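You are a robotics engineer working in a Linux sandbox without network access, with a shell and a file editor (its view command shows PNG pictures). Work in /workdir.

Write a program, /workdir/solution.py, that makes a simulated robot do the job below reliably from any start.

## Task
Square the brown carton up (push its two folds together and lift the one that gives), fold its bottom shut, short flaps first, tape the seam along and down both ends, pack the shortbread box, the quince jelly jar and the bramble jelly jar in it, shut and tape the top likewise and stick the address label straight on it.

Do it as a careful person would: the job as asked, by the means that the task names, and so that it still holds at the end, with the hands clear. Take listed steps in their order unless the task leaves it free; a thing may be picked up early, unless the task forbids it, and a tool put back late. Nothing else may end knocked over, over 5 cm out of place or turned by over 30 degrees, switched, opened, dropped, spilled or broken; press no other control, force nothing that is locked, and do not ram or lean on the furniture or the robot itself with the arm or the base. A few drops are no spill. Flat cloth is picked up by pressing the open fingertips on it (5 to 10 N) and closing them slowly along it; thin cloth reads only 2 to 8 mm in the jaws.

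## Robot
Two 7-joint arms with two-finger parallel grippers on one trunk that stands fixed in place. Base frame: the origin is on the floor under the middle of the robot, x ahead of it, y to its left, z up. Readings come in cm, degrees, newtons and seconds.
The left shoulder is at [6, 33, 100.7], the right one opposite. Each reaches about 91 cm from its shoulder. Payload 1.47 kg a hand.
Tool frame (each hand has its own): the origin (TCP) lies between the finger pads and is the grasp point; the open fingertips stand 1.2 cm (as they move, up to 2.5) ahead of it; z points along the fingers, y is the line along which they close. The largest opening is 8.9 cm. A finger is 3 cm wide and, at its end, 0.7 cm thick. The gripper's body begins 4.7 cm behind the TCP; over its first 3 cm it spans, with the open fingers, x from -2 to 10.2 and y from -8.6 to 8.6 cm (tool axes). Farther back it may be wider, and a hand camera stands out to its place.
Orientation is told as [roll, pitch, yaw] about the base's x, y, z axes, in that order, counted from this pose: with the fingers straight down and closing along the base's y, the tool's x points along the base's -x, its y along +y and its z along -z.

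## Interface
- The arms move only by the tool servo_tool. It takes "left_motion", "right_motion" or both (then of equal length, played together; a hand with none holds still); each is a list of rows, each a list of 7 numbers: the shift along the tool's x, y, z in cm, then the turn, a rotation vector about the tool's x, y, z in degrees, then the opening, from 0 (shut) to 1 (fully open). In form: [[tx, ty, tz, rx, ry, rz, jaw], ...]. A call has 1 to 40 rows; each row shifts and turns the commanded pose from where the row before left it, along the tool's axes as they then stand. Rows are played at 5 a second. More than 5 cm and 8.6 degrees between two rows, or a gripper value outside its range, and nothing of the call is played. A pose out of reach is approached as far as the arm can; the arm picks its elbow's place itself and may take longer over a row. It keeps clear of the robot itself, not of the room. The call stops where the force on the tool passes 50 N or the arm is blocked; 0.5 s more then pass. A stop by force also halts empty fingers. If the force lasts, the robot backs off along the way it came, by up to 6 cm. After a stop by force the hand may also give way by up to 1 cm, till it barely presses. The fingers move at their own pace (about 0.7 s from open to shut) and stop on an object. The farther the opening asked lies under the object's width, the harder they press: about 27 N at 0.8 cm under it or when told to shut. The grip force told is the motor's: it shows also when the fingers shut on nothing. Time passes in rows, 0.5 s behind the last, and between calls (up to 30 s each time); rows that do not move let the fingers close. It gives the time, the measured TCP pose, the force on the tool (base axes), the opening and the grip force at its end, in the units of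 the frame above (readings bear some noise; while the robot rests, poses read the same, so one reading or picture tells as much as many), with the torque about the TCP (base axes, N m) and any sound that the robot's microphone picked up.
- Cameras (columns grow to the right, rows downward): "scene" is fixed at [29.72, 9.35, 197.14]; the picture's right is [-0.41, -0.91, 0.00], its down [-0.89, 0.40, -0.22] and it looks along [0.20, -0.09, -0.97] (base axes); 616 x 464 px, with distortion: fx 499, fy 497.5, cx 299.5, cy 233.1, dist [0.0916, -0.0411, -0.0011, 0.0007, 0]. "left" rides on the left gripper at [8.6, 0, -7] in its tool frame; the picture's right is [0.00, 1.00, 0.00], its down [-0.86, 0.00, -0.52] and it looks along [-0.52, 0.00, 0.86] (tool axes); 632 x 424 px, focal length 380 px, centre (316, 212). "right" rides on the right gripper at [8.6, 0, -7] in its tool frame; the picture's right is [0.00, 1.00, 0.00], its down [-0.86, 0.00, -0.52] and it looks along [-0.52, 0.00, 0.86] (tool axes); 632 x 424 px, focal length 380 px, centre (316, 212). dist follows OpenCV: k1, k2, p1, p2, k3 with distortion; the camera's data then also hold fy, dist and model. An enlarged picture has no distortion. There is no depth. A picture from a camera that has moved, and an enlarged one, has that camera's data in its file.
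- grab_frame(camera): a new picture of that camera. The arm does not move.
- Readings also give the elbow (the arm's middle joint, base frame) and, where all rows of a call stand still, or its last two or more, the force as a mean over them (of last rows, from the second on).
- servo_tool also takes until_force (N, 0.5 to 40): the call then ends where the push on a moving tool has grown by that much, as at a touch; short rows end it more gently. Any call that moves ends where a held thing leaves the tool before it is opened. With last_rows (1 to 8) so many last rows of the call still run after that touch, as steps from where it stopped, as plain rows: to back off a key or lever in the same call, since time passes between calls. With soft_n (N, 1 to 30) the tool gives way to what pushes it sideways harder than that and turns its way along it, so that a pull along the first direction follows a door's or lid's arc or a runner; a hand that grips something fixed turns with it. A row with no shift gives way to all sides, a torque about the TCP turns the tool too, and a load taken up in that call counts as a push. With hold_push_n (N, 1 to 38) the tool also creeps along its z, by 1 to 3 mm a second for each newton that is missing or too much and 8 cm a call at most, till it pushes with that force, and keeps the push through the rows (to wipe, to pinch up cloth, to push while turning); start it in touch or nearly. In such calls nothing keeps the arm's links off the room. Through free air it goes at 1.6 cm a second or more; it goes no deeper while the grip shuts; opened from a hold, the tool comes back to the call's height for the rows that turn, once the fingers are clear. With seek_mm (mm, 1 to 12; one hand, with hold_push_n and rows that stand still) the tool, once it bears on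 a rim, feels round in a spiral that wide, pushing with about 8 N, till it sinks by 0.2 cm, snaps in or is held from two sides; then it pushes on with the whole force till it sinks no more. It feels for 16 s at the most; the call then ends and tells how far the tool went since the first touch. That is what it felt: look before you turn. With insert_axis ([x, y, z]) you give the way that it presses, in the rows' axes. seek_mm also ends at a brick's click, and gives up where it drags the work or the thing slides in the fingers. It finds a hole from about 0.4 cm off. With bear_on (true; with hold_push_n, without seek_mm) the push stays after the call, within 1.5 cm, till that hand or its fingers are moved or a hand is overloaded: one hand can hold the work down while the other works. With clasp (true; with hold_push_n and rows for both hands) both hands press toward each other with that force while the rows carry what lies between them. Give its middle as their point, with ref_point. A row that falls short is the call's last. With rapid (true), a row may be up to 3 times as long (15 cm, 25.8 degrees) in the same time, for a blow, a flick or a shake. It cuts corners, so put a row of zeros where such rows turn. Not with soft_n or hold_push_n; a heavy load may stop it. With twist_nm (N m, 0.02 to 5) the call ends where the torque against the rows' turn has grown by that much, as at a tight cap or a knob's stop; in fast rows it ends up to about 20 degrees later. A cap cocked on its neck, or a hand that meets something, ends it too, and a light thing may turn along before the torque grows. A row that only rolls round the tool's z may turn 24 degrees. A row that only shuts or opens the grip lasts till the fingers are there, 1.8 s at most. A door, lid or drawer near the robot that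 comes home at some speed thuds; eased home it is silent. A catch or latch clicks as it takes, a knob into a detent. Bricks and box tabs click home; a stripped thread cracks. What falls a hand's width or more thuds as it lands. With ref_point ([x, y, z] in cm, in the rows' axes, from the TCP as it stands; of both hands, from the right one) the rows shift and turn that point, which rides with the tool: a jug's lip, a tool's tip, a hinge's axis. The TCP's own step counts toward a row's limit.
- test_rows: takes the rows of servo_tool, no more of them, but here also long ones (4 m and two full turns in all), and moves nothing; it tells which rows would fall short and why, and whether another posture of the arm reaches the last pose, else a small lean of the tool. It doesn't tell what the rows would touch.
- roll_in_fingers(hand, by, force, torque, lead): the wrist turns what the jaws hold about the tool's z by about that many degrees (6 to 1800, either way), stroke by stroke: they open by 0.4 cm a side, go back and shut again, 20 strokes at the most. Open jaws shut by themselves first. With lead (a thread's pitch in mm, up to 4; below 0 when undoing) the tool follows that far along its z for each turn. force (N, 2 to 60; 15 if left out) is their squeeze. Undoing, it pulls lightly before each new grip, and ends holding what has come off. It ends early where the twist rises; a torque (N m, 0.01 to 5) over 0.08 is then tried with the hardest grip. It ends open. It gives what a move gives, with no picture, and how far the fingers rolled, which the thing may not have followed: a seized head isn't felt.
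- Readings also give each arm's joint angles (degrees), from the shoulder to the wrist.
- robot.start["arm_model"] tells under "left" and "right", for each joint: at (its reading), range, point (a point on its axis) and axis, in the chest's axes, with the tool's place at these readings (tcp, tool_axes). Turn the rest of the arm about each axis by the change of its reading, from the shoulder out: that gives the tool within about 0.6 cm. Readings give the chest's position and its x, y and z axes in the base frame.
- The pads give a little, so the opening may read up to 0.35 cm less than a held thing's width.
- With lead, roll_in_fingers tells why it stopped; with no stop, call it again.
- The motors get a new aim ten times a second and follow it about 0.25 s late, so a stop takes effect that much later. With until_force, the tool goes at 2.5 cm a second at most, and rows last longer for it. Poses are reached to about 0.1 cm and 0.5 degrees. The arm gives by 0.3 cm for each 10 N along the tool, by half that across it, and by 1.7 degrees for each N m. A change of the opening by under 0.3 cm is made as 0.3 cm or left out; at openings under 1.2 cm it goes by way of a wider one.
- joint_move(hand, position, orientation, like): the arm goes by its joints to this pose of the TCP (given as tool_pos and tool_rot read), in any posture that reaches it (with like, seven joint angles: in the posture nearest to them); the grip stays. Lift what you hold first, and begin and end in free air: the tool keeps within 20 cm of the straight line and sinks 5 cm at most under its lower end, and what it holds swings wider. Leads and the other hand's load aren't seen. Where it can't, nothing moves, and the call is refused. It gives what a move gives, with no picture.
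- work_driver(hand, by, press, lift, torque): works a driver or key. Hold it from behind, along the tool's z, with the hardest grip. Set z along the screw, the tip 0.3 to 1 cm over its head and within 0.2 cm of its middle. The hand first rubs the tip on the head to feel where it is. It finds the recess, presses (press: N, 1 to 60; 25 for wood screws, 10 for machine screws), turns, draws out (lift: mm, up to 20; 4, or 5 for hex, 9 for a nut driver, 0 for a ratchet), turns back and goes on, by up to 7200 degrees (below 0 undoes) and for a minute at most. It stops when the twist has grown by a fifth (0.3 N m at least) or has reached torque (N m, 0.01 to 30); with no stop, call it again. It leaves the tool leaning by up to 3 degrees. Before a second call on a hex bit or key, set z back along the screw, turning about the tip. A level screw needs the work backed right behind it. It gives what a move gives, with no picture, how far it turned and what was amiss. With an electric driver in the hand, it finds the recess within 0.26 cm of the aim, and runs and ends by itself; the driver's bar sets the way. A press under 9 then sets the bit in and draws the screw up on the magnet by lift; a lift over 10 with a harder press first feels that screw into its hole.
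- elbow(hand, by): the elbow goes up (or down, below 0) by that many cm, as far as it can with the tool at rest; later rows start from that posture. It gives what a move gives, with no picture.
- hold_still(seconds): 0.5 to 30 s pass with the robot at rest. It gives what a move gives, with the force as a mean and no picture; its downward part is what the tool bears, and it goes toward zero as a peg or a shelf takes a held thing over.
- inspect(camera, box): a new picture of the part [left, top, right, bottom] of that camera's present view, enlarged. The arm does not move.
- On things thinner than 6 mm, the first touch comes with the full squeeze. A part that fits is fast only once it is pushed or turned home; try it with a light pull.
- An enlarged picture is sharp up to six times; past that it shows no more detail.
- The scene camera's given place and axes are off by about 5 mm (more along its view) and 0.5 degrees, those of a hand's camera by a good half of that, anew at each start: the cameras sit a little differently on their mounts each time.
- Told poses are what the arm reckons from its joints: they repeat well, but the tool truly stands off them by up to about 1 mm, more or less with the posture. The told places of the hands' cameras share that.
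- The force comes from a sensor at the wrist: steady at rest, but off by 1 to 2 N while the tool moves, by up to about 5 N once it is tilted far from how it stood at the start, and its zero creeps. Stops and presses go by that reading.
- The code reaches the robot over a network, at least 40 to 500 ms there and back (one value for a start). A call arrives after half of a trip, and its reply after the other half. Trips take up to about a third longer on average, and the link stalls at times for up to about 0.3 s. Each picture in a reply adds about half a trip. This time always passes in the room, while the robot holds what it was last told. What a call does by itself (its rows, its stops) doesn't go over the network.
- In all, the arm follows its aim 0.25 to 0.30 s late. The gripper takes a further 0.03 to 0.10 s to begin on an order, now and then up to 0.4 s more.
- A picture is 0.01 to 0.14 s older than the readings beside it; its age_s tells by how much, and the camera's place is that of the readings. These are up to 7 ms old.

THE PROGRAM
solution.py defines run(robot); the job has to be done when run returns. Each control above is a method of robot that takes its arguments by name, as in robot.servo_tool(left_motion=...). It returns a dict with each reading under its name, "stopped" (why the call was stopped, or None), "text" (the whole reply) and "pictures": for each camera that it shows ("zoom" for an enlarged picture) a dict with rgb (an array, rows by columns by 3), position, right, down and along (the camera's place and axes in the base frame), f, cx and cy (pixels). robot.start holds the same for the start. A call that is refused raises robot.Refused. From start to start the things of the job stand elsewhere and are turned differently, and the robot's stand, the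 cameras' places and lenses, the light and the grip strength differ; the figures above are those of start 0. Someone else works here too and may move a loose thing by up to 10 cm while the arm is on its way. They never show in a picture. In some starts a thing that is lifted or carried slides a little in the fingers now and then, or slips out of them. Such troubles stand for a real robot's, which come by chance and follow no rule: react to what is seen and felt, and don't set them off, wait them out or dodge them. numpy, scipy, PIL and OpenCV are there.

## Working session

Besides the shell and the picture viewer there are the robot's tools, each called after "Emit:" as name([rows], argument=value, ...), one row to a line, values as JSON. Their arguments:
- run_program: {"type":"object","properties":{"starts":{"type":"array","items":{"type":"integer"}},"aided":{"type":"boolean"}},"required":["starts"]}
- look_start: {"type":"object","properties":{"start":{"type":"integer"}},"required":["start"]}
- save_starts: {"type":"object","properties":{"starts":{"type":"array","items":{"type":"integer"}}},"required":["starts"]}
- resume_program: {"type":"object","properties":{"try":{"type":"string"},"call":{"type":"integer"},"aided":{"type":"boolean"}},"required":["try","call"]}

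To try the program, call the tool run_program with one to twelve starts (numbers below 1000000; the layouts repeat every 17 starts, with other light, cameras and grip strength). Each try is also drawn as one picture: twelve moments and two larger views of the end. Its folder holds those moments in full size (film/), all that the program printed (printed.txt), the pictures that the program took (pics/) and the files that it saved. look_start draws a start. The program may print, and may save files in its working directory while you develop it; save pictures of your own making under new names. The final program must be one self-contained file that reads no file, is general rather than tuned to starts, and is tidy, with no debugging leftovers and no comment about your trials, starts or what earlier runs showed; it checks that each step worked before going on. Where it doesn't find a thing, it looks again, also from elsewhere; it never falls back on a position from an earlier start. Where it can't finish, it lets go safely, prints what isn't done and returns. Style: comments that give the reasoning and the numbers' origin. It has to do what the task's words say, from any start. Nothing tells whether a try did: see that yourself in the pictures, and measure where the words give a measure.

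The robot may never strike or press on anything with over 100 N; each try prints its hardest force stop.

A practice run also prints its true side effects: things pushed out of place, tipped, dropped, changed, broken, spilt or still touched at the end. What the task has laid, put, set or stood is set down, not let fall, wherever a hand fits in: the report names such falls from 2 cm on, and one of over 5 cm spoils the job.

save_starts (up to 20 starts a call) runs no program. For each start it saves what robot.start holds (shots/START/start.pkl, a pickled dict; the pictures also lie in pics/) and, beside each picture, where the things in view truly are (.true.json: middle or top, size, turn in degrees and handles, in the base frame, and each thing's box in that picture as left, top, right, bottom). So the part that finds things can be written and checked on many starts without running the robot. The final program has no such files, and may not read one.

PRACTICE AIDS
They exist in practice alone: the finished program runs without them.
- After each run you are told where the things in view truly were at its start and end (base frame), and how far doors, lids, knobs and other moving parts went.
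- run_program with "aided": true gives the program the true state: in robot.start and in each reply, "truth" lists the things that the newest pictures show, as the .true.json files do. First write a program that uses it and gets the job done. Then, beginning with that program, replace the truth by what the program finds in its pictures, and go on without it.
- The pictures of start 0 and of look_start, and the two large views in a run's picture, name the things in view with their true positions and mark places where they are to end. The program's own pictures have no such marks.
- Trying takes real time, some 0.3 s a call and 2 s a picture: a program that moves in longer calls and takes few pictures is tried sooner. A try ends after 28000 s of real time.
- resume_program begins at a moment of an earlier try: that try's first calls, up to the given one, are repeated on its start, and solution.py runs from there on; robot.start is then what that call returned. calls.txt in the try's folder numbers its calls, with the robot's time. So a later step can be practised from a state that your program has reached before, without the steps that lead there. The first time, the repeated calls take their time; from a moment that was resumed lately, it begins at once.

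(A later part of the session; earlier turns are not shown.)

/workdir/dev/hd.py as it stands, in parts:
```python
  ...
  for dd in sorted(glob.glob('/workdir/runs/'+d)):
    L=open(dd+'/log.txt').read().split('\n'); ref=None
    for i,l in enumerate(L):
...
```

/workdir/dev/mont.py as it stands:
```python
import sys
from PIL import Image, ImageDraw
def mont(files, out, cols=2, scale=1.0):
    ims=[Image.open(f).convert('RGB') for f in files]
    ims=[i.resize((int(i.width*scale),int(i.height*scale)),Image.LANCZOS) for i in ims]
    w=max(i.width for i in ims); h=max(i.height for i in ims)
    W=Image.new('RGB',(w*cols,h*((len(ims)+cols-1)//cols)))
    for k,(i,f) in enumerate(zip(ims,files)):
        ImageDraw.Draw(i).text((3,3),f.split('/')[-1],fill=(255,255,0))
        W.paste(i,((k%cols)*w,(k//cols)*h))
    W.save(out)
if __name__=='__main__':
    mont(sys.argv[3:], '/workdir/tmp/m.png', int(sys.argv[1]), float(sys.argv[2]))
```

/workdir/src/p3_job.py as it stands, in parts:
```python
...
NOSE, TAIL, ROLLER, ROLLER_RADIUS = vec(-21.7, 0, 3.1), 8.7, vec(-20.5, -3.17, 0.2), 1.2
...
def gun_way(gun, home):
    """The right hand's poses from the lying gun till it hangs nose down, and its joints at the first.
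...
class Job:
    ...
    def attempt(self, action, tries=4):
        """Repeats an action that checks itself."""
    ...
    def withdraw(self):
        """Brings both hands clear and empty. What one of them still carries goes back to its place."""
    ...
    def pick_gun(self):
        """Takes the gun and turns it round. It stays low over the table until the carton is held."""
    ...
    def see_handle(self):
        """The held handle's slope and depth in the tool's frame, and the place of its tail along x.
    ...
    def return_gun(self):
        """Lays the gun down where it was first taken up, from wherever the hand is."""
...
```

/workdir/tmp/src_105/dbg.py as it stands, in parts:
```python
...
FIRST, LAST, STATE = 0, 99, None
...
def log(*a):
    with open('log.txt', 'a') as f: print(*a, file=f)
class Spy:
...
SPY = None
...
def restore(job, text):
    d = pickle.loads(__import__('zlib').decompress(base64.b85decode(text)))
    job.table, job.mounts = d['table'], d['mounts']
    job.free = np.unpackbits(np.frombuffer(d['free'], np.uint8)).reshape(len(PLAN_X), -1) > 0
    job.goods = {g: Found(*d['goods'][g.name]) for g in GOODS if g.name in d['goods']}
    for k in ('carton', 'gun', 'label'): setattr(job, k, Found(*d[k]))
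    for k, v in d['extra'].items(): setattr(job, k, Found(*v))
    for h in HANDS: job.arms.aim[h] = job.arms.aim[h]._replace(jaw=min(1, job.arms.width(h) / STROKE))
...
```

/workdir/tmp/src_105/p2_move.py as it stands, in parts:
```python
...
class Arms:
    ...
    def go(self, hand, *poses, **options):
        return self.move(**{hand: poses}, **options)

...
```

```bash
cd /workdir; src/lg 109:126 250 372 | grep -v "FIT card\|overviews\|see_carton" | cut -c1-210 | head -120
```

```text
250 [535] run_tape:1704 R 49.6,35.0,102.8 F -1,1,-4 w2.2
251 [536] run_tape:1704 R 50.5,34.0,103.7 F -2,1,-3 w2.2 heard: snap
252 [538] run_tape:1708 R 46.0,39.3,98.4 F -1,-0,-4 w2.2
253 [544] run_tape:1711 L 51.9,66.5,112.1 F -0,-0,-0 w8.8
254 [547] run_tape:1712 R 60.1,22.7,120.3 F -0,-0,-4 w2.2
255 [550] return_gun:1589 R 66.1,-13.1,120.4 F -0,-0,-4 w2.2
256 [558] return_gun:1592 R 62.3,-5.8,96.7 F -0,0,1 w0.0 stopped in row 33 (right hand): the held thing left the tool
!!  Dropped the right hand lost what it held ['return_gun:1592', 'go:569', 'move:546', 'note:511']
257 [559] withdraw:855 R 63.7,-8.6,102.0 F -0,-0,1 w0.0
258 [562] withdraw:860 L 55.0,31.1,106.1 F -0,-0,-0 w8.8
259 [564] withdraw:860 R 55.0,-31.0,106.0 F -0,0,-0 w0.0
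260 [568] find_gun:1433 R 61.5,-16.3,97.2 F -0,0,-0 w0.0
261 [570] find_gun:1433 R 61.5,-16.3,97.1 F 0,0,0 w8.9
262 PIC v262_right find_gun:1434
   FIT red lv5.0 [] -> [69.5, -29.5] -22.3 [] m0.00
   FIT gun lv2.9 [0.0, 0.0, 3.0] -> [42.5, -7.5] 140.0 [0.0, 0.0, 2.9] m0.00
   FIT gun lv5.3 [-90.0, 22.0, 5.0] -> [64.59, -0.84] -141.0 [-90.5, 24.8, 5.3] m0.00
   FIT gun lv5.3 [-90.0, 0.0, 5.0] -> [58.14, -3.84] -142.4 [-89.8, -1.9, 5.3] m0.02
   FIT gun lv5.9 [90.0, 7.0, 6.0] -> [62.91, 6.08] 43.9 [89.9, 6.5, 5.9] m0.03
   FIT gun lv6.1 [90.0, -20.0, 6.0] -> [68.78, 0.53] 2.6 [89.5, -21.7, 6.1] m0.03
   FIT gun lv2.9 [0.0, 0.0, 3.0] -> [42.0, -32.5] 137.0 [0.0, 0.0, 2.9] m0.00
   FIT gun lv5.3 [-90.0, 22.0, 5.0] -> [43.5, -75.5] 163.0 [-90.0, 22.0, 5.4] m0.00
   FIT gun lv5.3 [-90.0, 0.0, 5.0] -> [42.0, -34.0] 136.0 [-90.0, 0.0, 5.4] m0.00
   FIT gun lv5.9 [90.0, 7.0, 6.0] -> [43.5, -35.0] 140.0 [90.0, 7.0, 5.9] m0.00
   FIT gun lv6.1 [90.0, -20.0, 6.0] -> [76.0, -57.5] 0.0 [90.0, -20.0, 6.1] m0.00
   FIT gun lv2.9 [0.0, 0.0, 3.0] -> [64.46, 11.43] -24.4 [-3.0, -5.8, 2.9] m0.20
   FIT gun lv5.3 [-90.0, 22.0, 5.0] -> [70.55, 24.9] 135.6 [-90.8, 19.5, 5.3] m0.09
   FIT gun lv5.3 [-90.0, 0.0, 5.0] -> [61.27, 7.32] -41.1 [-88.1, 28.2, 5.3] m0.29
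   FIT gun lv5.9 [90.0, 7.0, 6.0] -> [73.85, 24.65] 135.7 [89.6, 6.5, 5.9] m0.12
   FIT gun lv6.1 [90.0, -20.0, 6.0] -> [61.59, 7.28] -27.9 [92.1, -19.5, 6.1] m0.20
272 [597] search_gun:1457 R 51.2,1.4,101.4 F -0,0,0 w8.9
273 PIC v273_right search_gun:1457
274 [600] search_gun:1457 R 55.0,-30.9,106.0 F 0,0,0 w8.9
275 [603] search_gun:1457 R 51.3,12.0,101.2 F 0,0,-0 w8.9
276 PIC v276_right search_gun:1457
277 [607] search_gun:1457 R 55.0,-31.0,106.0 F 0,1,-0 w8.9
   FIT gun lv2.9 [0.0, 0.0, 3.0] -> [61.38, 7.13] -47.9 [-5.4, 4.0, 3.2] m0.16
   FIT gun lv5.3 [-90.0, 22.0, 5.0] -> [61.15, 7.27] -41.8 [-89.1, 28.3, 5.3] m0.41
   FIT gun lv5.3 [-90.0, 0.0, 5.0] -> [61.15, 7.27] -41.8 [-89.1, 28.3, 5.3] m0.41
   FIT gun lv5.9 [90.0, 7.0, 6.0] -> [61.33, 7.3] -40.7 [93.7, 10.0, 5.5] m0.29
   FIT gun lv6.1 [90.0, -20.0, 6.0] -> [61.17, 7.21] -40.8 [91.4, -12.0, 5.5] m0.24
278 [615] lay_gun_flat:1496 R 57.8,4.8,103.8 F 0,0,0 w8.9
279 [617] lay_gun_flat:1497 R 61.2,7.2,92.0 F -0,0,0 w8.9
280 [618] lay_gun_flat:1498 R 61.2,7.2,90.6 F 0,-0,1 w8.9 stopped in row 4 (right hand): the force on the tool changed by as much as was asked; the commanded pose now lies on the row's line, as far along as t
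281 [620] lay_gun_flat:1499 R 61.2,7.4,91.5 F -1,-1,12 w0.0
282 [623] lay_gun_flat:1501 R 61.2,7.4,91.4 F 0,0,0 w8.9
!!  Setback the fingers missed the tape roll ['gun_is_home:1738', 'find_gun:1438', 'search_gun:1462', 'lay_gun_flat:1502']
283 [625] withdraw:855 R 58.7,5.5,101.9 F 0,0,0 w8.9
284 [627] withdraw:860 R 55.0,-31.0,105.9 F 0,0,-0 w8.9
285 [632] find_gun:1433 R 61.5,-16.3,97.1 F 0,1,-0 w8.9
286 PIC v286_right find_gun:1434
   FIT red lv5.0 [] -> [68.0, -28.5] -25.3 [] m0.00
   FIT gun lv2.9 [0.0, 0.0, 3.0] -> [42.0, -7.5] 137.0 [0.0, 0.0, 2.9] m0.00
   FIT gun lv5.3 [-90.0, 22.0, 5.0] -> [43.5, -50.5] 160.0 [-90.0, 22.0, 5.4] m0.00
   FIT gun lv5.3 [-90.0, 0.0, 5.0] -> [42.0, -9.5] 136.0 [-90.0, 0.0, 5.4] m0.00
   FIT gun lv5.9 [90.0, 7.0, 6.0] -> [41.0, -51.0] -140.0 [90.0, 7.0, 5.9] m0.00
   FIT gun lv6.1 [90.0, -20.0, 6.0] -> [43.5, -51.0] 34.0 [90.0, -20.0, 6.1] m0.00
   FIT gun lv2.9 [0.0, 0.0, 3.0] -> [42.0, -32.5] 137.0 [0.0, 0.0, 2.9] m0.00
   FIT gun lv5.3 [-90.0, 22.0, 5.0] -> [43.5, -75.5] 163.0 [-90.0, 22.0, 5.4] m0.00
   FIT gun lv5.3 [-90.0, 0.0, 5.0] -> [42.0, -34.0] 136.0 [-90.0, 0.0, 5.4] m0.00
   FIT gun lv5.9 [90.0, 7.0, 6.0] -> [76.0, -58.0] 0.0 [90.0, 7.0, 5.9] m0.00
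   FIT gun lv6.1 [90.0, -20.0, 6.0] -> [76.0, -57.5] 0.0 [90.0, -20.0, 6.1] m0.00
   FIT gun lv2.9 [0.0, 0.0, 3.0] -> [64.45, 10.01] -37.1 [-0.5, 8.0, 2.8] m0.21
   FIT gun lv5.3 [-90.0, 22.0, 5.0] -> [67.21, 22.99] 172.2 [-88.4, 26.9, 5.3] m0.11
   FIT gun lv5.3 [-90.0, 0.0, 5.0] -> [60.55, 6.46] -42.4 [-92.2, 16.8, 5.4] m0.23
   FIT gun lv5.9 [90.0, 7.0, 6.0] -> [64.58, 6.91] -27.5 [89.9, -13.9, 5.9] m0.32
   FIT gun lv6.1 [90.0, -20.0, 6.0] -> [78.6, 22.4] -7.7 [92.1, -30.0, 6.2] m0.21
296 [660] search_gun:1457 R 54.6,0.9,101.4 F -0,0,-0 w8.9
297 PIC v297_right search_gun:1457
298 [663] search_gun:1457 R 55.0,-31.0,106.0 F 0,0,-0 w8.9
299 [665] search_gun:1457 R 54.7,11.6,101.2 F -0,0,-0 w8.9
300 PIC v300_right search_gun:1457
301 [668] search_gun:1457 R 55.0,-31.0,106.0 F -0,0,-0 w8.9
   FIT gun lv2.9 [0.0, 0.0, 3.0] -> [61.29, 7.41] -51.0 [-1.3, -5.8, 2.7] m0.22
   FIT gun lv5.3 [-90.0, 22.0, 5.0] -> [60.64, 6.36] -48.5 [-89.8, 25.9, 5.3] m0.48
   FIT gun lv5.3 [-90.0, 0.0, 5.0] -> [60.64, 6.36] -48.5 [-89.8, 25.9, 5.3] m0.48
   FIT gun lv5.9 [90.0, 7.0, 6.0] -> [60.79, 6.24] -48.5 [91.6, 8.0, 5.7] m0.34
   FIT gun lv6.1 [90.0, -20.0, 6.0] -> [60.63, 6.2] -47.1 [89.5, 4.9, 5.7] m0.35
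302 [676] lay_gun_flat:1496 R 58.0,4.6,103.8 F 0,0,0 w8.9
303 [678] lay_gun_flat:1497 R 60.6,6.3,91.8 F -0,1,-0 w8.9
304 [680] lay_gun_flat:1498 R 60.7,6.4,90.3 F -1,-0,1 w8.9 stopped in row 4 (right hand): the force on the tool changed by as much as was asked; the commanded pose now lies on the row's line, as far along as t
305 [681] lay_gun_flat:1499 R 60.6,6.4,90.3 F -0,0,-0 w0.0
306 [683] lay_gun_flat:1501 R 60.6,6.4,90.3 F -0,0,0 w8.9
!!  Setback the fingers missed the tape roll ['gun_is_home:1738', 'find_gun:1438', 'search_gun:1462', 'lay_gun_flat:1502']
307 [685] withdraw:855 R 58.7,5.0,102.0 F 0,0,-0 w8.9
308 [688] withdraw:860 R 55.0,-31.0,106.0 F -0,0,0 w8.9
309 [692] find_gun:1433 R 61.4,-16.3,97.1 F -0,0,0 w8.9
310 PIC v310_right find_gun:1434
   FIT red lv5.0 [] -> [68.0, -28.5] -25.3 [] m0.00
   FIT gun lv2.9 [0.0, 0.0, 3.0] -> [42.5, -7.5] 140.0 [0.0, 0.0, 2.9] m0.00
   FIT gun lv5.3 [-90.0, 22.0, 5.0] -> [43.5, -50.5] 163.0 [-90.0, 22.0, 5.4] m0.00
   FIT gun lv5.3 [-90.0, 0.0, 5.0] -> [42.0, -9.0] 136.0 [-90.0, 0.0, 5.4] m0.00
   FIT gun lv5.9 [90.0, 7.0, 6.0] -> [42.5, -9.5] 140.0 [90.0, 7.0, 5.9] m0.00
   FIT gun lv6.1 [90.0, -20.0, 6.0] -> [43.5, -50.0] 43.0 [90.0, -20.0, 6.1] m0.00
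   FIT gun lv2.9 [0.0, 0.0, 3.0] -> [42.0, -32.5] 137.0 [0.0, 0.0, 2.9] m0.00
   FIT gun lv5.3 [-90.0, 22.0, 5.0] -> [43.5, -75.5] 163.0 [-90.0, 22.0, 5.4] m0.00
   FIT gun lv5.3 [-90.0, 0.0, 5.0] -> [70.0, -57.5] 0.0 [-90.0, 0.0, 5.4] m0.00
   FIT gun lv5.9 [90.0, 7.0, 6.0] -> [43.5, -35.0] 140.0 [90.0, 7.0, 5.9] m0.00
   FIT gun lv6.1 [90.0, -20.0, 6.0] -> [75.5, -58.0] -3.0 [90.0, -20.0, 6.1] m0.00
   FIT gun lv2.9 [0.0, 0.0, 3.0] -> [78.79, 29.14] -53.4 [-1.1, 8.9, 2.9] m0.18
   FIT gun lv5.3 [-90.0, 22.0, 5.0] -> [67.79, 31.54] 139.4 [-97.5, 0.7, 5.5] m0.00
   FIT gun lv5.3 [-90.0, 0.0, 5.0] -> [60.7, 6.31] -47.1 [-88.8, 25.9, 5.2] m0.28
   FIT gun lv5.9 [90.0, 7.0, 6.0] -> [76.24, 17.49] 104.1 [88.1, 22.8, 5.9] m0.11
   FIT gun lv6.1 [90.0, -20.0, 6.0] -> [81.38, 25.91] -7.1 [91.8, -26.9, 6.2] m0.20
320 [720] search_gun:1457 R 50.8,0.3,101.3 F -0,0,-0 w8.9
321 PIC v321_right search_gun:1457
322 [723] search_gun:1457 R 55.0,-31.0,106.1 F -0,0,0 w8.9
323 [726] search_gun:1457 R 50.8,11.0,101.2 F 0,0,-0 w8.9
324 PIC v324_right search_gun:1457
325 [729] search_gun:1457 R 55.0,-31.1,106.0 F 0,0,-0 w8.9
   FIT gun lv2.9 [0.0, 0.0, 3.0] -> [61.11, 6.49] -53.3 [-5.2, 3.1, 3.2] m0.15
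   FIT gun lv5.3 [-90.0, 22.0, 5.0] -> [60.67, 6.37] -47.8 [-89.1, 25.8, 5.2] m0.40
   FIT gun lv5.3 [-90.0, 0.0, 5.0] -> [59.66, 7.82] 140.2 [-91.9, -11.1, 4.9] m0.22
   FIT gun lv5.9 [90.0, 7.0, 6.0] -> [60.76, 6.25] -48.8 [91.9, 7.3, 5.3] m0.26
   FIT gun lv6.1 [90.0, -20.0, 6.0] -> [60.74, 6.25] -48.8 [91.9, 6.6, 5.3] m0.26
326 [737] lay_gun_flat:1496 R 58.1,4.5,103.6 F 0,0,-0 w8.9
327 [739] lay_gun_flat:1497 R 60.7,6.4,91.8 F -0,0,-0 w8.9
328 [744] lay_gun_flat:1498 R 60.7,6.4,82.9 F -0,0,-0 w8.9 stopped in row 15 (right hand): the force on the tool changed by as much as was asked; the commanded pose now lies on the row's line, as far along as 
329 [747] lay_gun_flat:1499 R 60.7,6.4,82.9 F -0,0,2 w5.4
330 [752] lay:1490 R 67.6,-8.7,84.6 F -0,-0,-4 w5.4
```

```bash
cd /workdir; src/lg 109:126 331 480 | grep -v "FIT gun\|overviews\|see_carton\|PIC\|withdraw\|search_gun" | cut -c1-200 | head -60; d=runs/109_start126; python dev/mont.py 3 0.7 $d/v273_right.png $d/v276_right.png $d/v321_right.png $(ls $d/v3[4-9]*_right.png | head -6)
```

```text
331 [754] lay:1491 R 68.2,-8.7,83.2 F -0,-0,-4 w5.4 right hand out of reach, approached as far as the arm can: row 5 (row 5: joint 7 at its end (1 is at the shoulder); short by 0.4 cm and 0.0 degrees)
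332 [755] lay:1491 R 68.2,-8.7,82.6 F -1,-1,-2 w5.4 right hand out of reach, approached as far as the arm can: row 4 (row 4: joint 7 at its end (1 is at the shoulder); short by 0.4 cm and 0.0 degrees)
333 [756] lay:1493 R 68.3,-8.6,82.5 F 0,-1,0 w7.1
334 [757] lay:1494 R 68.4,-8.9,82.8 F -0,-1,-0 w7.1 right hand out of reach, approached as far as the arm can: row 1 (row 1: joint 7 at its end (1 is at the shoulder); short by 0.5 cm and 0.0 degrees)
335 [758] lay:1494 R 68.5,-9.4,83.5 F -0,-1,-0 w7.1 right hand out of reach, approached as far as the arm can: row 2 (row 2: joint 7 at its end (1 is at the shoulder); short by 0.8 cm and 0.0 degrees)
336 [759] lay:1494 R 68.6,-9.6,84.0 F 0,-1,-0 w7.1 right hand out of reach, approached as far as the arm can: row 1 (row 1: joint 7 at its end (1 is at the shoulder); short by 0.4 cm and 0.0 degrees)
!!  Setback the arm met something or fell short ['lay:1494', 'shift:572', 'go:569', 'move:559']
339 [770] find_gun:1433 R 59.0,-16.4,97.1 F -0,-0,-0 w7.1
340 [771] find_gun:1433 R 59.0,-16.4,97.1 F -0,-0,0 w8.9
   FIT red lv5.0 [] -> [56.05, -18.39] 2.5 [] m0.93
342 [773] find_gun:1433 R 54.8,-18.5,97.1 F -0,0,-0 w8.9
   FIT red lv5.0 [] -> [56.05, -18.37] 2.2 [] m1.00
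344 [778] gun_is_home:1739 R 55.0,-31.0,106.0 F -0,0,-0 w8.9
345 [782] find_gun:1433 R 54.8,-18.4,97.1 F -0,0,-0 w8.9
   FIT red lv5.0 [] -> [56.07, -18.34] 2.2 [] m1.00
347 [784] pick_gun:1543 R 58.9,-18.3,84.1 F 0,0,-0 w5.3
348 [788] pick_gun:1544 R 58.9,-18.2,77.1 F -0,0,-0 w5.3
349 [789] pick_gun:1545 R 58.9,-18.2,77.1 F -1,0,1 w2.2
   HANDLE [1.7, -2.02, 8.7] None
351 [798] pick_gun:1551 R 69.6,-9.2,98.3 F -0,0,-4 w2.2
   HANDLE [1.84, -2.01, 8.7] None
353 [803] return_gun:1592 R 62.6,-5.6,96.7 F -0,-0,-0 w0.0 stopped in row 21 (right hand): the held thing left the tool
!!  Dropped the right hand lost what it held ['return_gun:1592', 'go:569', 'move:546', 'note:511']
356 [812] find_gun:1433 R 54.9,-18.4,97.1 F 0,0,-0 w0.0
357 [813] find_gun:1433 R 54.9,-18.4,97.2 F 0,0,-0 w8.9
   FIT red lv5.0 [] -> [66.0, -9.5] 32.2 [] m0.00
374 [854] lay_gun_flat:1496 R 59.1,4.8,103.8 F -0,1,-0 w8.9
375 [855] lay_gun_flat:1497 R 62.6,7.2,91.9 F -0,0,-0 w8.9
376 [859] lay_gun_flat:1498 R 63.3,7.7,85.8 F -0,0,-0 w8.9 stopped in row 11 (right hand): the force on the tool changed by as much as was asked; the commanded pose now lies on the row's line, as far 
377 [860] lay_gun_flat:1499 R 63.2,7.7,85.8 F -1,-0,-0 w5.4
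378 [866] lay:1490 R 68.5,-8.3,84.7 F -0,-0,-4 w5.4
379 [867] lay:1491 R 68.7,-8.3,84.6 F -1,-1,-3 w5.4 stopped in row 3 (right hand): the force on the tool changed by as much as was asked; the commanded pose now lies on the row's line, as far along as
380 [868] lay:1493 R 68.6,-8.3,84.5 F 0,-1,-0 w7.1
381 [870] lay:1494 R 69.9,-11.3,88.6 F -0,-0,0 w7.1 right hand out of reach, approached as far as the arm can: row 7 (row 7: joint 7 at its end (1 is at the shoulder); short by 0.9 cm and 0.0 degrees)
382 [871] lay:1494 R 70.1,-11.8,89.2 F -0,-0,0 w7.1 right hand out of reach, approached as far as the arm can: row 2 (row 2: joint 7 at its end (1 is at the shoulder); short by 1.1 cm and 0.0 degrees)
383 [874] lay:1495 R 64.3,-12.4,105.2 F -0,-0,0 w7.1
384 [877] find_gun:1433 R 59.1,-16.4,97.1 F -1,0,-0 w7.1
385 [879] find_gun:1433 R 58.9,-16.4,97.1 F -0,0,-0 w8.9
   FIT red lv5.0 [] -> [56.87, -15.03] 6.0 [] m0.96
387 [881] find_gun:1433 R 55.6,-15.2,97.1 F -1,0,-0 w8.9
   FIT red lv5.0 [] -> [56.86, -15.1] 6.1 [] m1.00
389 [886] gun_is_home:1739 R 55.0,-31.0,106.0 F -0,0,-0 w8.9
390 [890] find_gun:1433 R 55.7,-15.2,97.1 F -0,0,-0 w8.9
   FIT red lv5.0 [] -> [56.88, -15.08] 6.1 [] m1.00
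392 [893] pick_gun:1543 R 59.6,-14.8,84.1 F -0,0,-0 w5.3
393 [896] pick_gun:1544 R 59.6,-14.8,77.1 F -0,0,-0 w5.3
394 [898] pick_gun:1545 R 59.5,-14.8,77.1 F 1,1,-0 w2.2
   HANDLE [1.97, -2.05, 8.7] None
396 [906] pick_gun:1551 R 69.6,-9.3,98.2 F -1,0,-4 w2.2
   HANDLE [2.04, -2.06, 8.7] None
398 [911] return_gun:1592 R 64.7,-4.9,97.4 F -0,-0,0 w0.0 stopped in row 17 (right hand): the held thing left the tool
!!  Dropped the right hand lost what it held ['return_gun:1592', 'go:569', 'move:546', 'note:511']
401 [919] find_gun:1433 R 55.7,-15.2,97.1 F -0,0,-0 w0.0
402 [921] find_gun:1433 R 55.7,-15.2,97.1 F 0,0,-0 w8.9
   FIT red lv5.0 [] -> [54.85, -7.61] 28.6 [] m0.18
413 [948] fetch_gun:1519 R 56.0,-1.4,98.5 F -1,0,0 w8.9
415 [951] fetch_gun:1519 R 55.0,-31.0,106.0 F -0,0,-0 w8.9
   FIT red lv5.0 [] -> [57.77, 12.23] -69.0 [] m0.93
416 [954] fetch_gun:1531 R 65.0,2.2,102.0 F -0,0,0 w8.9
417 [956] fetch_gun:1531 R 65.0,2.2,102.0 F -0,0,0 w4.9
```

View /workdir/tmp/m.png

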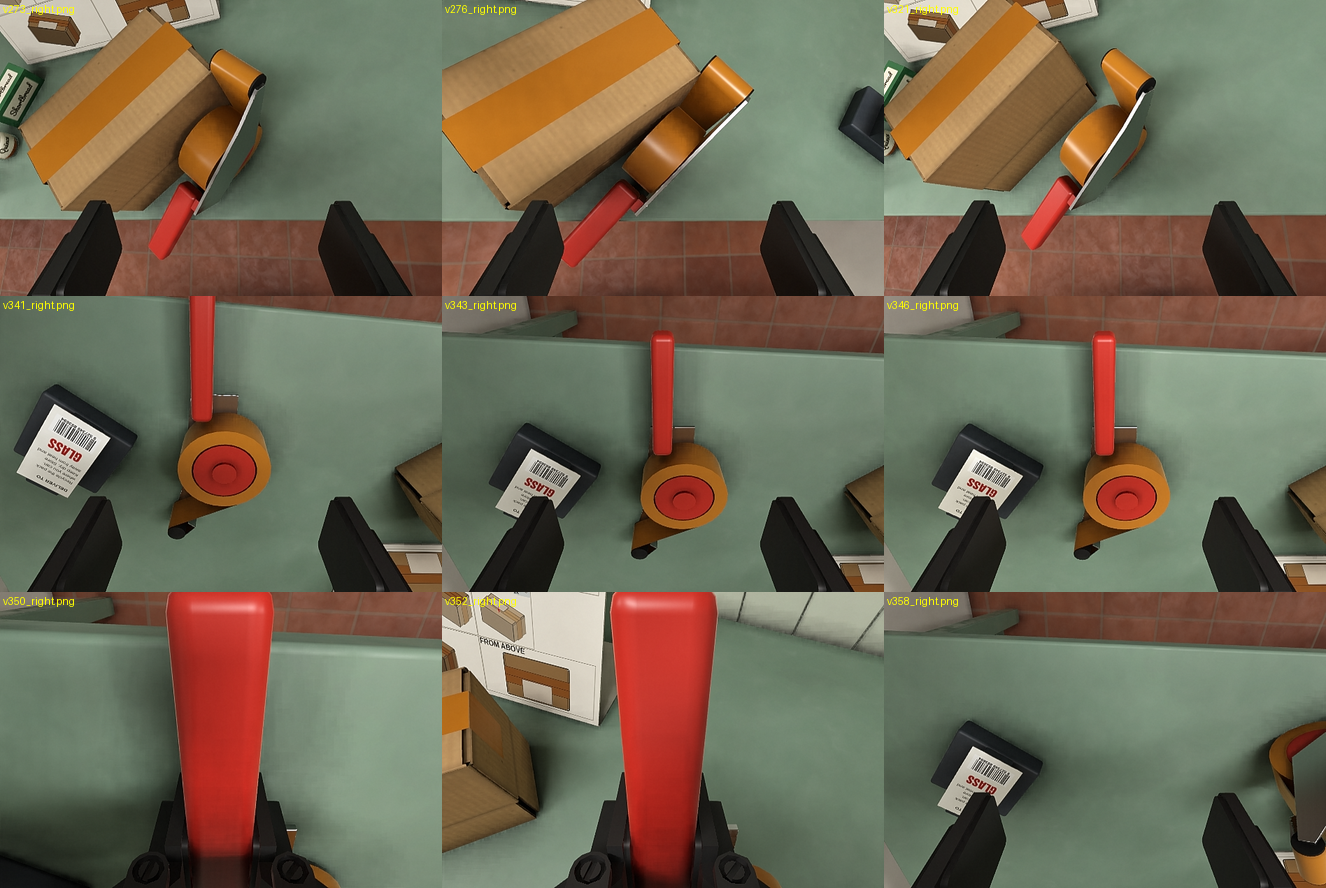

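```bash
cd /workdir; for f in runs/0[7-9]*/log.txt runs/1*/log.txt; do grep -H -B1 "Dropped the right" $f | grep -v "Dropped\|^--" | sed 's/runs\///; s/\/log.txt//' | cut -c1-175; done; echo; src/lg 109:126 349 353 | cut -c1-100; grep "^35[13] \|^39[68] \|^25[56] " runs/109_start126/log.txt | cut -c1-140
```

```text
071_start2-   HELD 256 red tape gun [-10.8, -1.4, 7.2, -4.3, -6.7, 11.8] tilt 0 [66.2, -27.5, 76.9] 28.0
074_start2-187 [403] pick_gun:1276 R 65.9,-22.6,106.2 F 0,0,0 w0.0 j -39,32,56,136,0,-65,-26 stopped in row 2 (right hand): the held thing left the tool
075_start2-186 [402] pick_gun:1275 R 69.6,-20.9,98.3 F 0,0,0 w0.0 j -27,26,48,128,21,-37,-32 stopped in row 11 (right hand): the held thing left the tool
084_start28-204 [532] pick_gun:1425 R 69.8,-13.6,95.8 F -0,0,0 w0.0 j -0,21,15,107,60,25,-87 stopped in row 29 (right hand): the held thing left the tool
089_start34-350 [766] return_gun:1493 R 60.9,-16.0,95.3 F -1,2,-0 w0.0 j -4,52,13,50,26,108,-127 stopped in row 32 (right hand): the held thing left the tool
090_start112-179 [418] pick_gun:1467 R 70.3,-9.1,95.1 F -1,-0,0 w0.0 j 16,23,5,105,56,16,-71 stopped in row 30 (right hand): the held thing left the tool
090_start5-548 [1281] pick_gun:1467 R 66.1,-50.7,106.3 F -0,1,0 w0.0 j 32,34,-55,132,2,-62,26 heard: thud stopped in row 5 (right hand): the held thing left the tool
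091_start123-471 [1042] run_tape:1552 L 55.0,31.1,106.0 F -0,-0,0 w8.8 j 5,2,-3,99,0,79,2 stopped (right hand): the held thing left the tool
096_start18-109 [442] lay:1478 R 68.5,-9.0,91.9 F 0,0,-0 w0.0 j 23,42,0,66,-6,71,-31 stopped in row 7 (right hand): the held thing left the tool
097_start33-122 [528] lay:1478 R 66.1,-50.0,91.5 F 0,-0,0 w0.0 j 20,44,-52,79,35,73,53 stopped in row 5 (right hand): the held thing left the tool
105_start117-480 [1071] pick_gun:1539 R 69.7,-9.2,98.5 F 0,-0,-0 w0.0 j -16,31,50,118,33,-31,-47 stopped in row 37 (right hand): the held thing left the tool
109_start126-256 [558] return_gun:1592 R 62.3,-5.8,96.7 F -0,0,1 w0.0 j -29,76,87,67,-25,84,-82 stopped in row 33 (right hand): the held thing left the tool
109_start126-353 [803] return_gun:1592 R 62.6,-5.6,96.7 F -0,-0,-0 w0.0 j 2,43,10,68,44,88,-114 stopped in row 21 (right hand): the held thing left the tool
109_start126-398 [911] return_gun:1592 R 64.7,-4.9,97.4 F -0,-0,0 w0.0 j 3,29,9,91,60,63,-110 stopped in row 17 (right hand): the held thing left the tool

349 [789] pick_gun:1545 R 58.9,-18.2,77.1 F -1,0,1 w2.2
350 PIC v350_right see_handle:1570
   HANDLE [1.7, -2.02, 8.7] None
351 [798] pick_gun:1551 R 69.6,-9.2,98.3 F -0,0,-4 w2.2
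352 PIC v352_right see_handle:1570
   HANDLE [1.84, -2.01, 8.7] None
353 [803] return_gun:1592 R 62.6,-5.6,96.7 F -0,-0,-0 w0.0 stopped in row 21 (right hand): the held 
!!  Dropped the right hand lost what it held ['return_gun:1592', 'go:569', 'move:546', 'note:511']
255 [550] return_gun:1589 R 66.1,-13.1,120.4 F -0,-0,-4 w2.2 j 45,6,-33,125,-16,-42,15
256 [558] return_gun:1592 R 62.3,-5.8,96.7 F -0,0,1 w0.0 j -29,76,87,67,-25,84,-82 stopped in row 33 (right hand): the held thing left the t
351 [798] pick_gun:1551 R 69.6,-9.2,98.3 F -0,0,-4 w2.2 j -13,29,44,119,28,-30,-40
353 [803] return_gun:1592 R 62.6,-5.6,96.7 F -0,-0,-0 w0.0 j 2,43,10,68,44,88,-114 stopped in row 21 (right hand): the held thing left the t
396 [906] pick_gun:1551 R 69.6,-9.3,98.2 F -1,0,-4 w2.2 j -12,28,43,120,26,-29,-37
398 [911] return_gun:1592 R 64.7,-4.9,97.4 F -0,-0,0 w0.0 j 3,29,9,91,60,63,-110 stopped in row 17 (right hand): the held thing left the too
```

```bash
cd /workdir; ls runs/109_start126/state*; cat src/x9.py | head -20; cat > src/x12.py <<'E'
def steps(self):
    restore(self, STATE[0]); SPY.n = 352
    def test():
        arms = self.arms
        self.gun_home = self.gun
        arms.aim['right'] = arms.aim['right']._replace(jaw=0)
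        arms.carrying, self.put_back = 'right', self.return_gun
        self.see_handle()
        way = gun_way(self.gun_home, self.gun_home)[0][:-2]
        for p in way[:0:-1]:
            arms.go('right', p, step=3)
            try: self.see_handle()
            except Setback as e: log('see', e)
            log('   nose', (p.at + p.axes @ NOSE).round(1), 'torque', arms.last['right_torque'], arms.last['right_grasp_force'])
    return [('t', test)]
Job.steps = steps
E
src/mk from=109:126:3 x12.py
```

```text
runs/109_start126/state1.txt
runs/109_start126/state2.txt
runs/109_start126/state3.txt
def run(robot):
    global SPY
    SPY = Spy(robot); job = Job(SPY); job.steps(); arms = job.arms
    job.withdraw()
    for side, spin, dx in CASES:
        job.find_gun(); job.gun_home = job.gun_home or job.gun
        g = job.gun; p = gun_way(g, g)[0][0]
        arms.go("right", shifted(p, UP * 7)); arms.go("right", p, step=1); arms.grip("right", 0); p = p._replace(jaw=0)
        R = turn(UP, spin) @ turn(heading(g.yaw), side * 80)
        R = turn(np.cross(heading(g.yaw + spin), UP), 8 if side < 0 else 3) @ R
        q = Pose(vec(dx, p.at[1] + 5, job.table + 14), R @ p.axes)
        arms.go("right", shifted(p, UP * 14), Pose(q.at, turn(UP, spin) @ p.axes), q, step=2, swing=6)
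        arms.go("right", shifted(q, -UP * (9.3 if side > 0 else 7)), step=1)
        arms.grip("right", 0.4); arms.shift("right", -q.axes[:, 2] * 10, step=3); arms.shift("right", UP * 22); arms.ready("right")
        log('==== case', side, spin)
        try: job.achieve(job.gun_is_home, lambda: (job.pick_gun(), job.return_gun()))
        except Failed as e: print('FAILED', e)
        job.withdraw()
CASES = [(1, -95, 58), (1, -80, 60)]
109_start126 call 171
```

Emit:
resume_program(try="109_start126", call=352, aided=true)

```text
start 126: the program ran to its end; ended at 835 s after 25 calls; force stops 1, the hardest at 50 N; side effects: none; picture: runs/110_start126/film.png
truly, at the start (base frame, cm): brown carton middle [61.8, 20.3, 74.2], turned -75.0 degrees; shortbread box middle [75.4, 40.4, 76.2], turned -26.0 degrees; brown carton inside top [58.0, 19.3, 80.3], turned -75.0 degrees; quince jelly jar middle [62.7, 39.0, 77.0], turned -6.0 degrees; bramble jelly jar middle [57.9, 55.7, 77.0], turned -175.0 degrees; address label middle [66.7, -32.0, 81.5], turned -125.0 degrees; brown carton back bottom flap middle [57.5, 6.8, 75.0], turned to 0.0 degrees (shut 90.0, open 0.0); brown carton back wall middle [64.9, 8.8, 75.0], turned to 178.0 degrees (shut 90.0, open 0.0); brown carton front bottom flap middle [54.4, 18.4, 74.2], turned to 0.0 degrees (shut 90.0, open 0.0); brown carton left bottom flap middle [53.6, 22.8, 74.8], turned to 0.0 degrees (shut 90.0, open 0.0); brown carton back top flap middle [72.3, 10.8, 75.0], turned to 0.0 degrees (shut 90.0, open 0.0); red tape gun middle [71.9, -13.8, 76.9], turned 5.0 degrees; brown carton left wall middle [60.6, 24.7, 74.8], turned to 2.0 degrees (shut 90.0, open 0.0); brown carton left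 top flap middle [67.6, 26.6, 74.8], turned to 0.0 degrees (shut 90.0, open 0.0); brown carton front top flap middle [69.2, 22.3, 74.2], turned to 0.0 degrees (shut 90.0, open 0.0)
truly, at the end (base frame, cm): brown carton middle [11.2, -31.2, 11.2], turned 169.0 degrees; shortbread box middle [75.6, 50.3, 76.2], turned -25.0 degrees; quince jelly jar middle [65.6, 51.5, 77.0], turned -5.0 degrees; bramble jelly jar middle [57.9, 55.7, 77.0], turned -175.0 degrees; address label middle [66.7, -32.0, 81.5], turned -125.0 degrees; label stand middle [68.9, -33.5, 77.7], turned -125.0 degrees; red tape gun middle [74.1, -25.1, 79.3], turned 97.0 degrees
truly, parts that move: brown carton back bottom flap turns from 90 (shut) to 0 (open) degrees: 0 at the start, -2.6 to 0 on the way, -1.1 at the end; brown carton back wall turns from 90 (shut) to 0 (open) degrees: 178 at the start, 83.9 to 178 on the way, 140.8 at the end; brown carton front bottom flap turns from 90 (shut) to 0 (open) degrees: 0 at the start, 0 to 0.3 on the way, 0.3 at the end; brown carton left bottom flap turns from 90 (shut) to 0 (open) degrees: 0 at the start, -8.4 to 1.4 on the way, -1.1 at the end; brown carton back top flap turns from 90 (shut) to 0 (open) degrees: 0 at the start, 0 to 1.9 on the way, 1 at the end; brown carton left wall turns from 90 (shut) to 0 (open) degrees: 2 at the start, 2 to 96.1 on the way, 39.2 at the end; brown carton left top flap turns from 90 (shut) to 0 (open) degrees: 0 at the start, -3 to 0 on the way, -0.3 at the end; brown carton front top flap turns from 90 (shut) to 0 (open) degrees: 0 at the start, -0.2 to 1.9 on the way, 1.9 at the end
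Stopped, since the arm met something or fell short. Not done: t.
```

```bash
cd /workdir; cat > src/x12.py <<'E'
def run(robot):
    global SPY
    SPY = Spy(robot); job = Job(SPY); arms = job.arms
    job.attempt(job.survey)
    for k in range(14):
        log('==== cycle', k)
        try:
            job.attempt(lambda: (job.pick_gun(), job.return_gun()), tries=3)
        except Failed as e: print('FAILED', k, e); break
    job.withdraw()
E
src/mk x12.py
```

```text
(no output)
```

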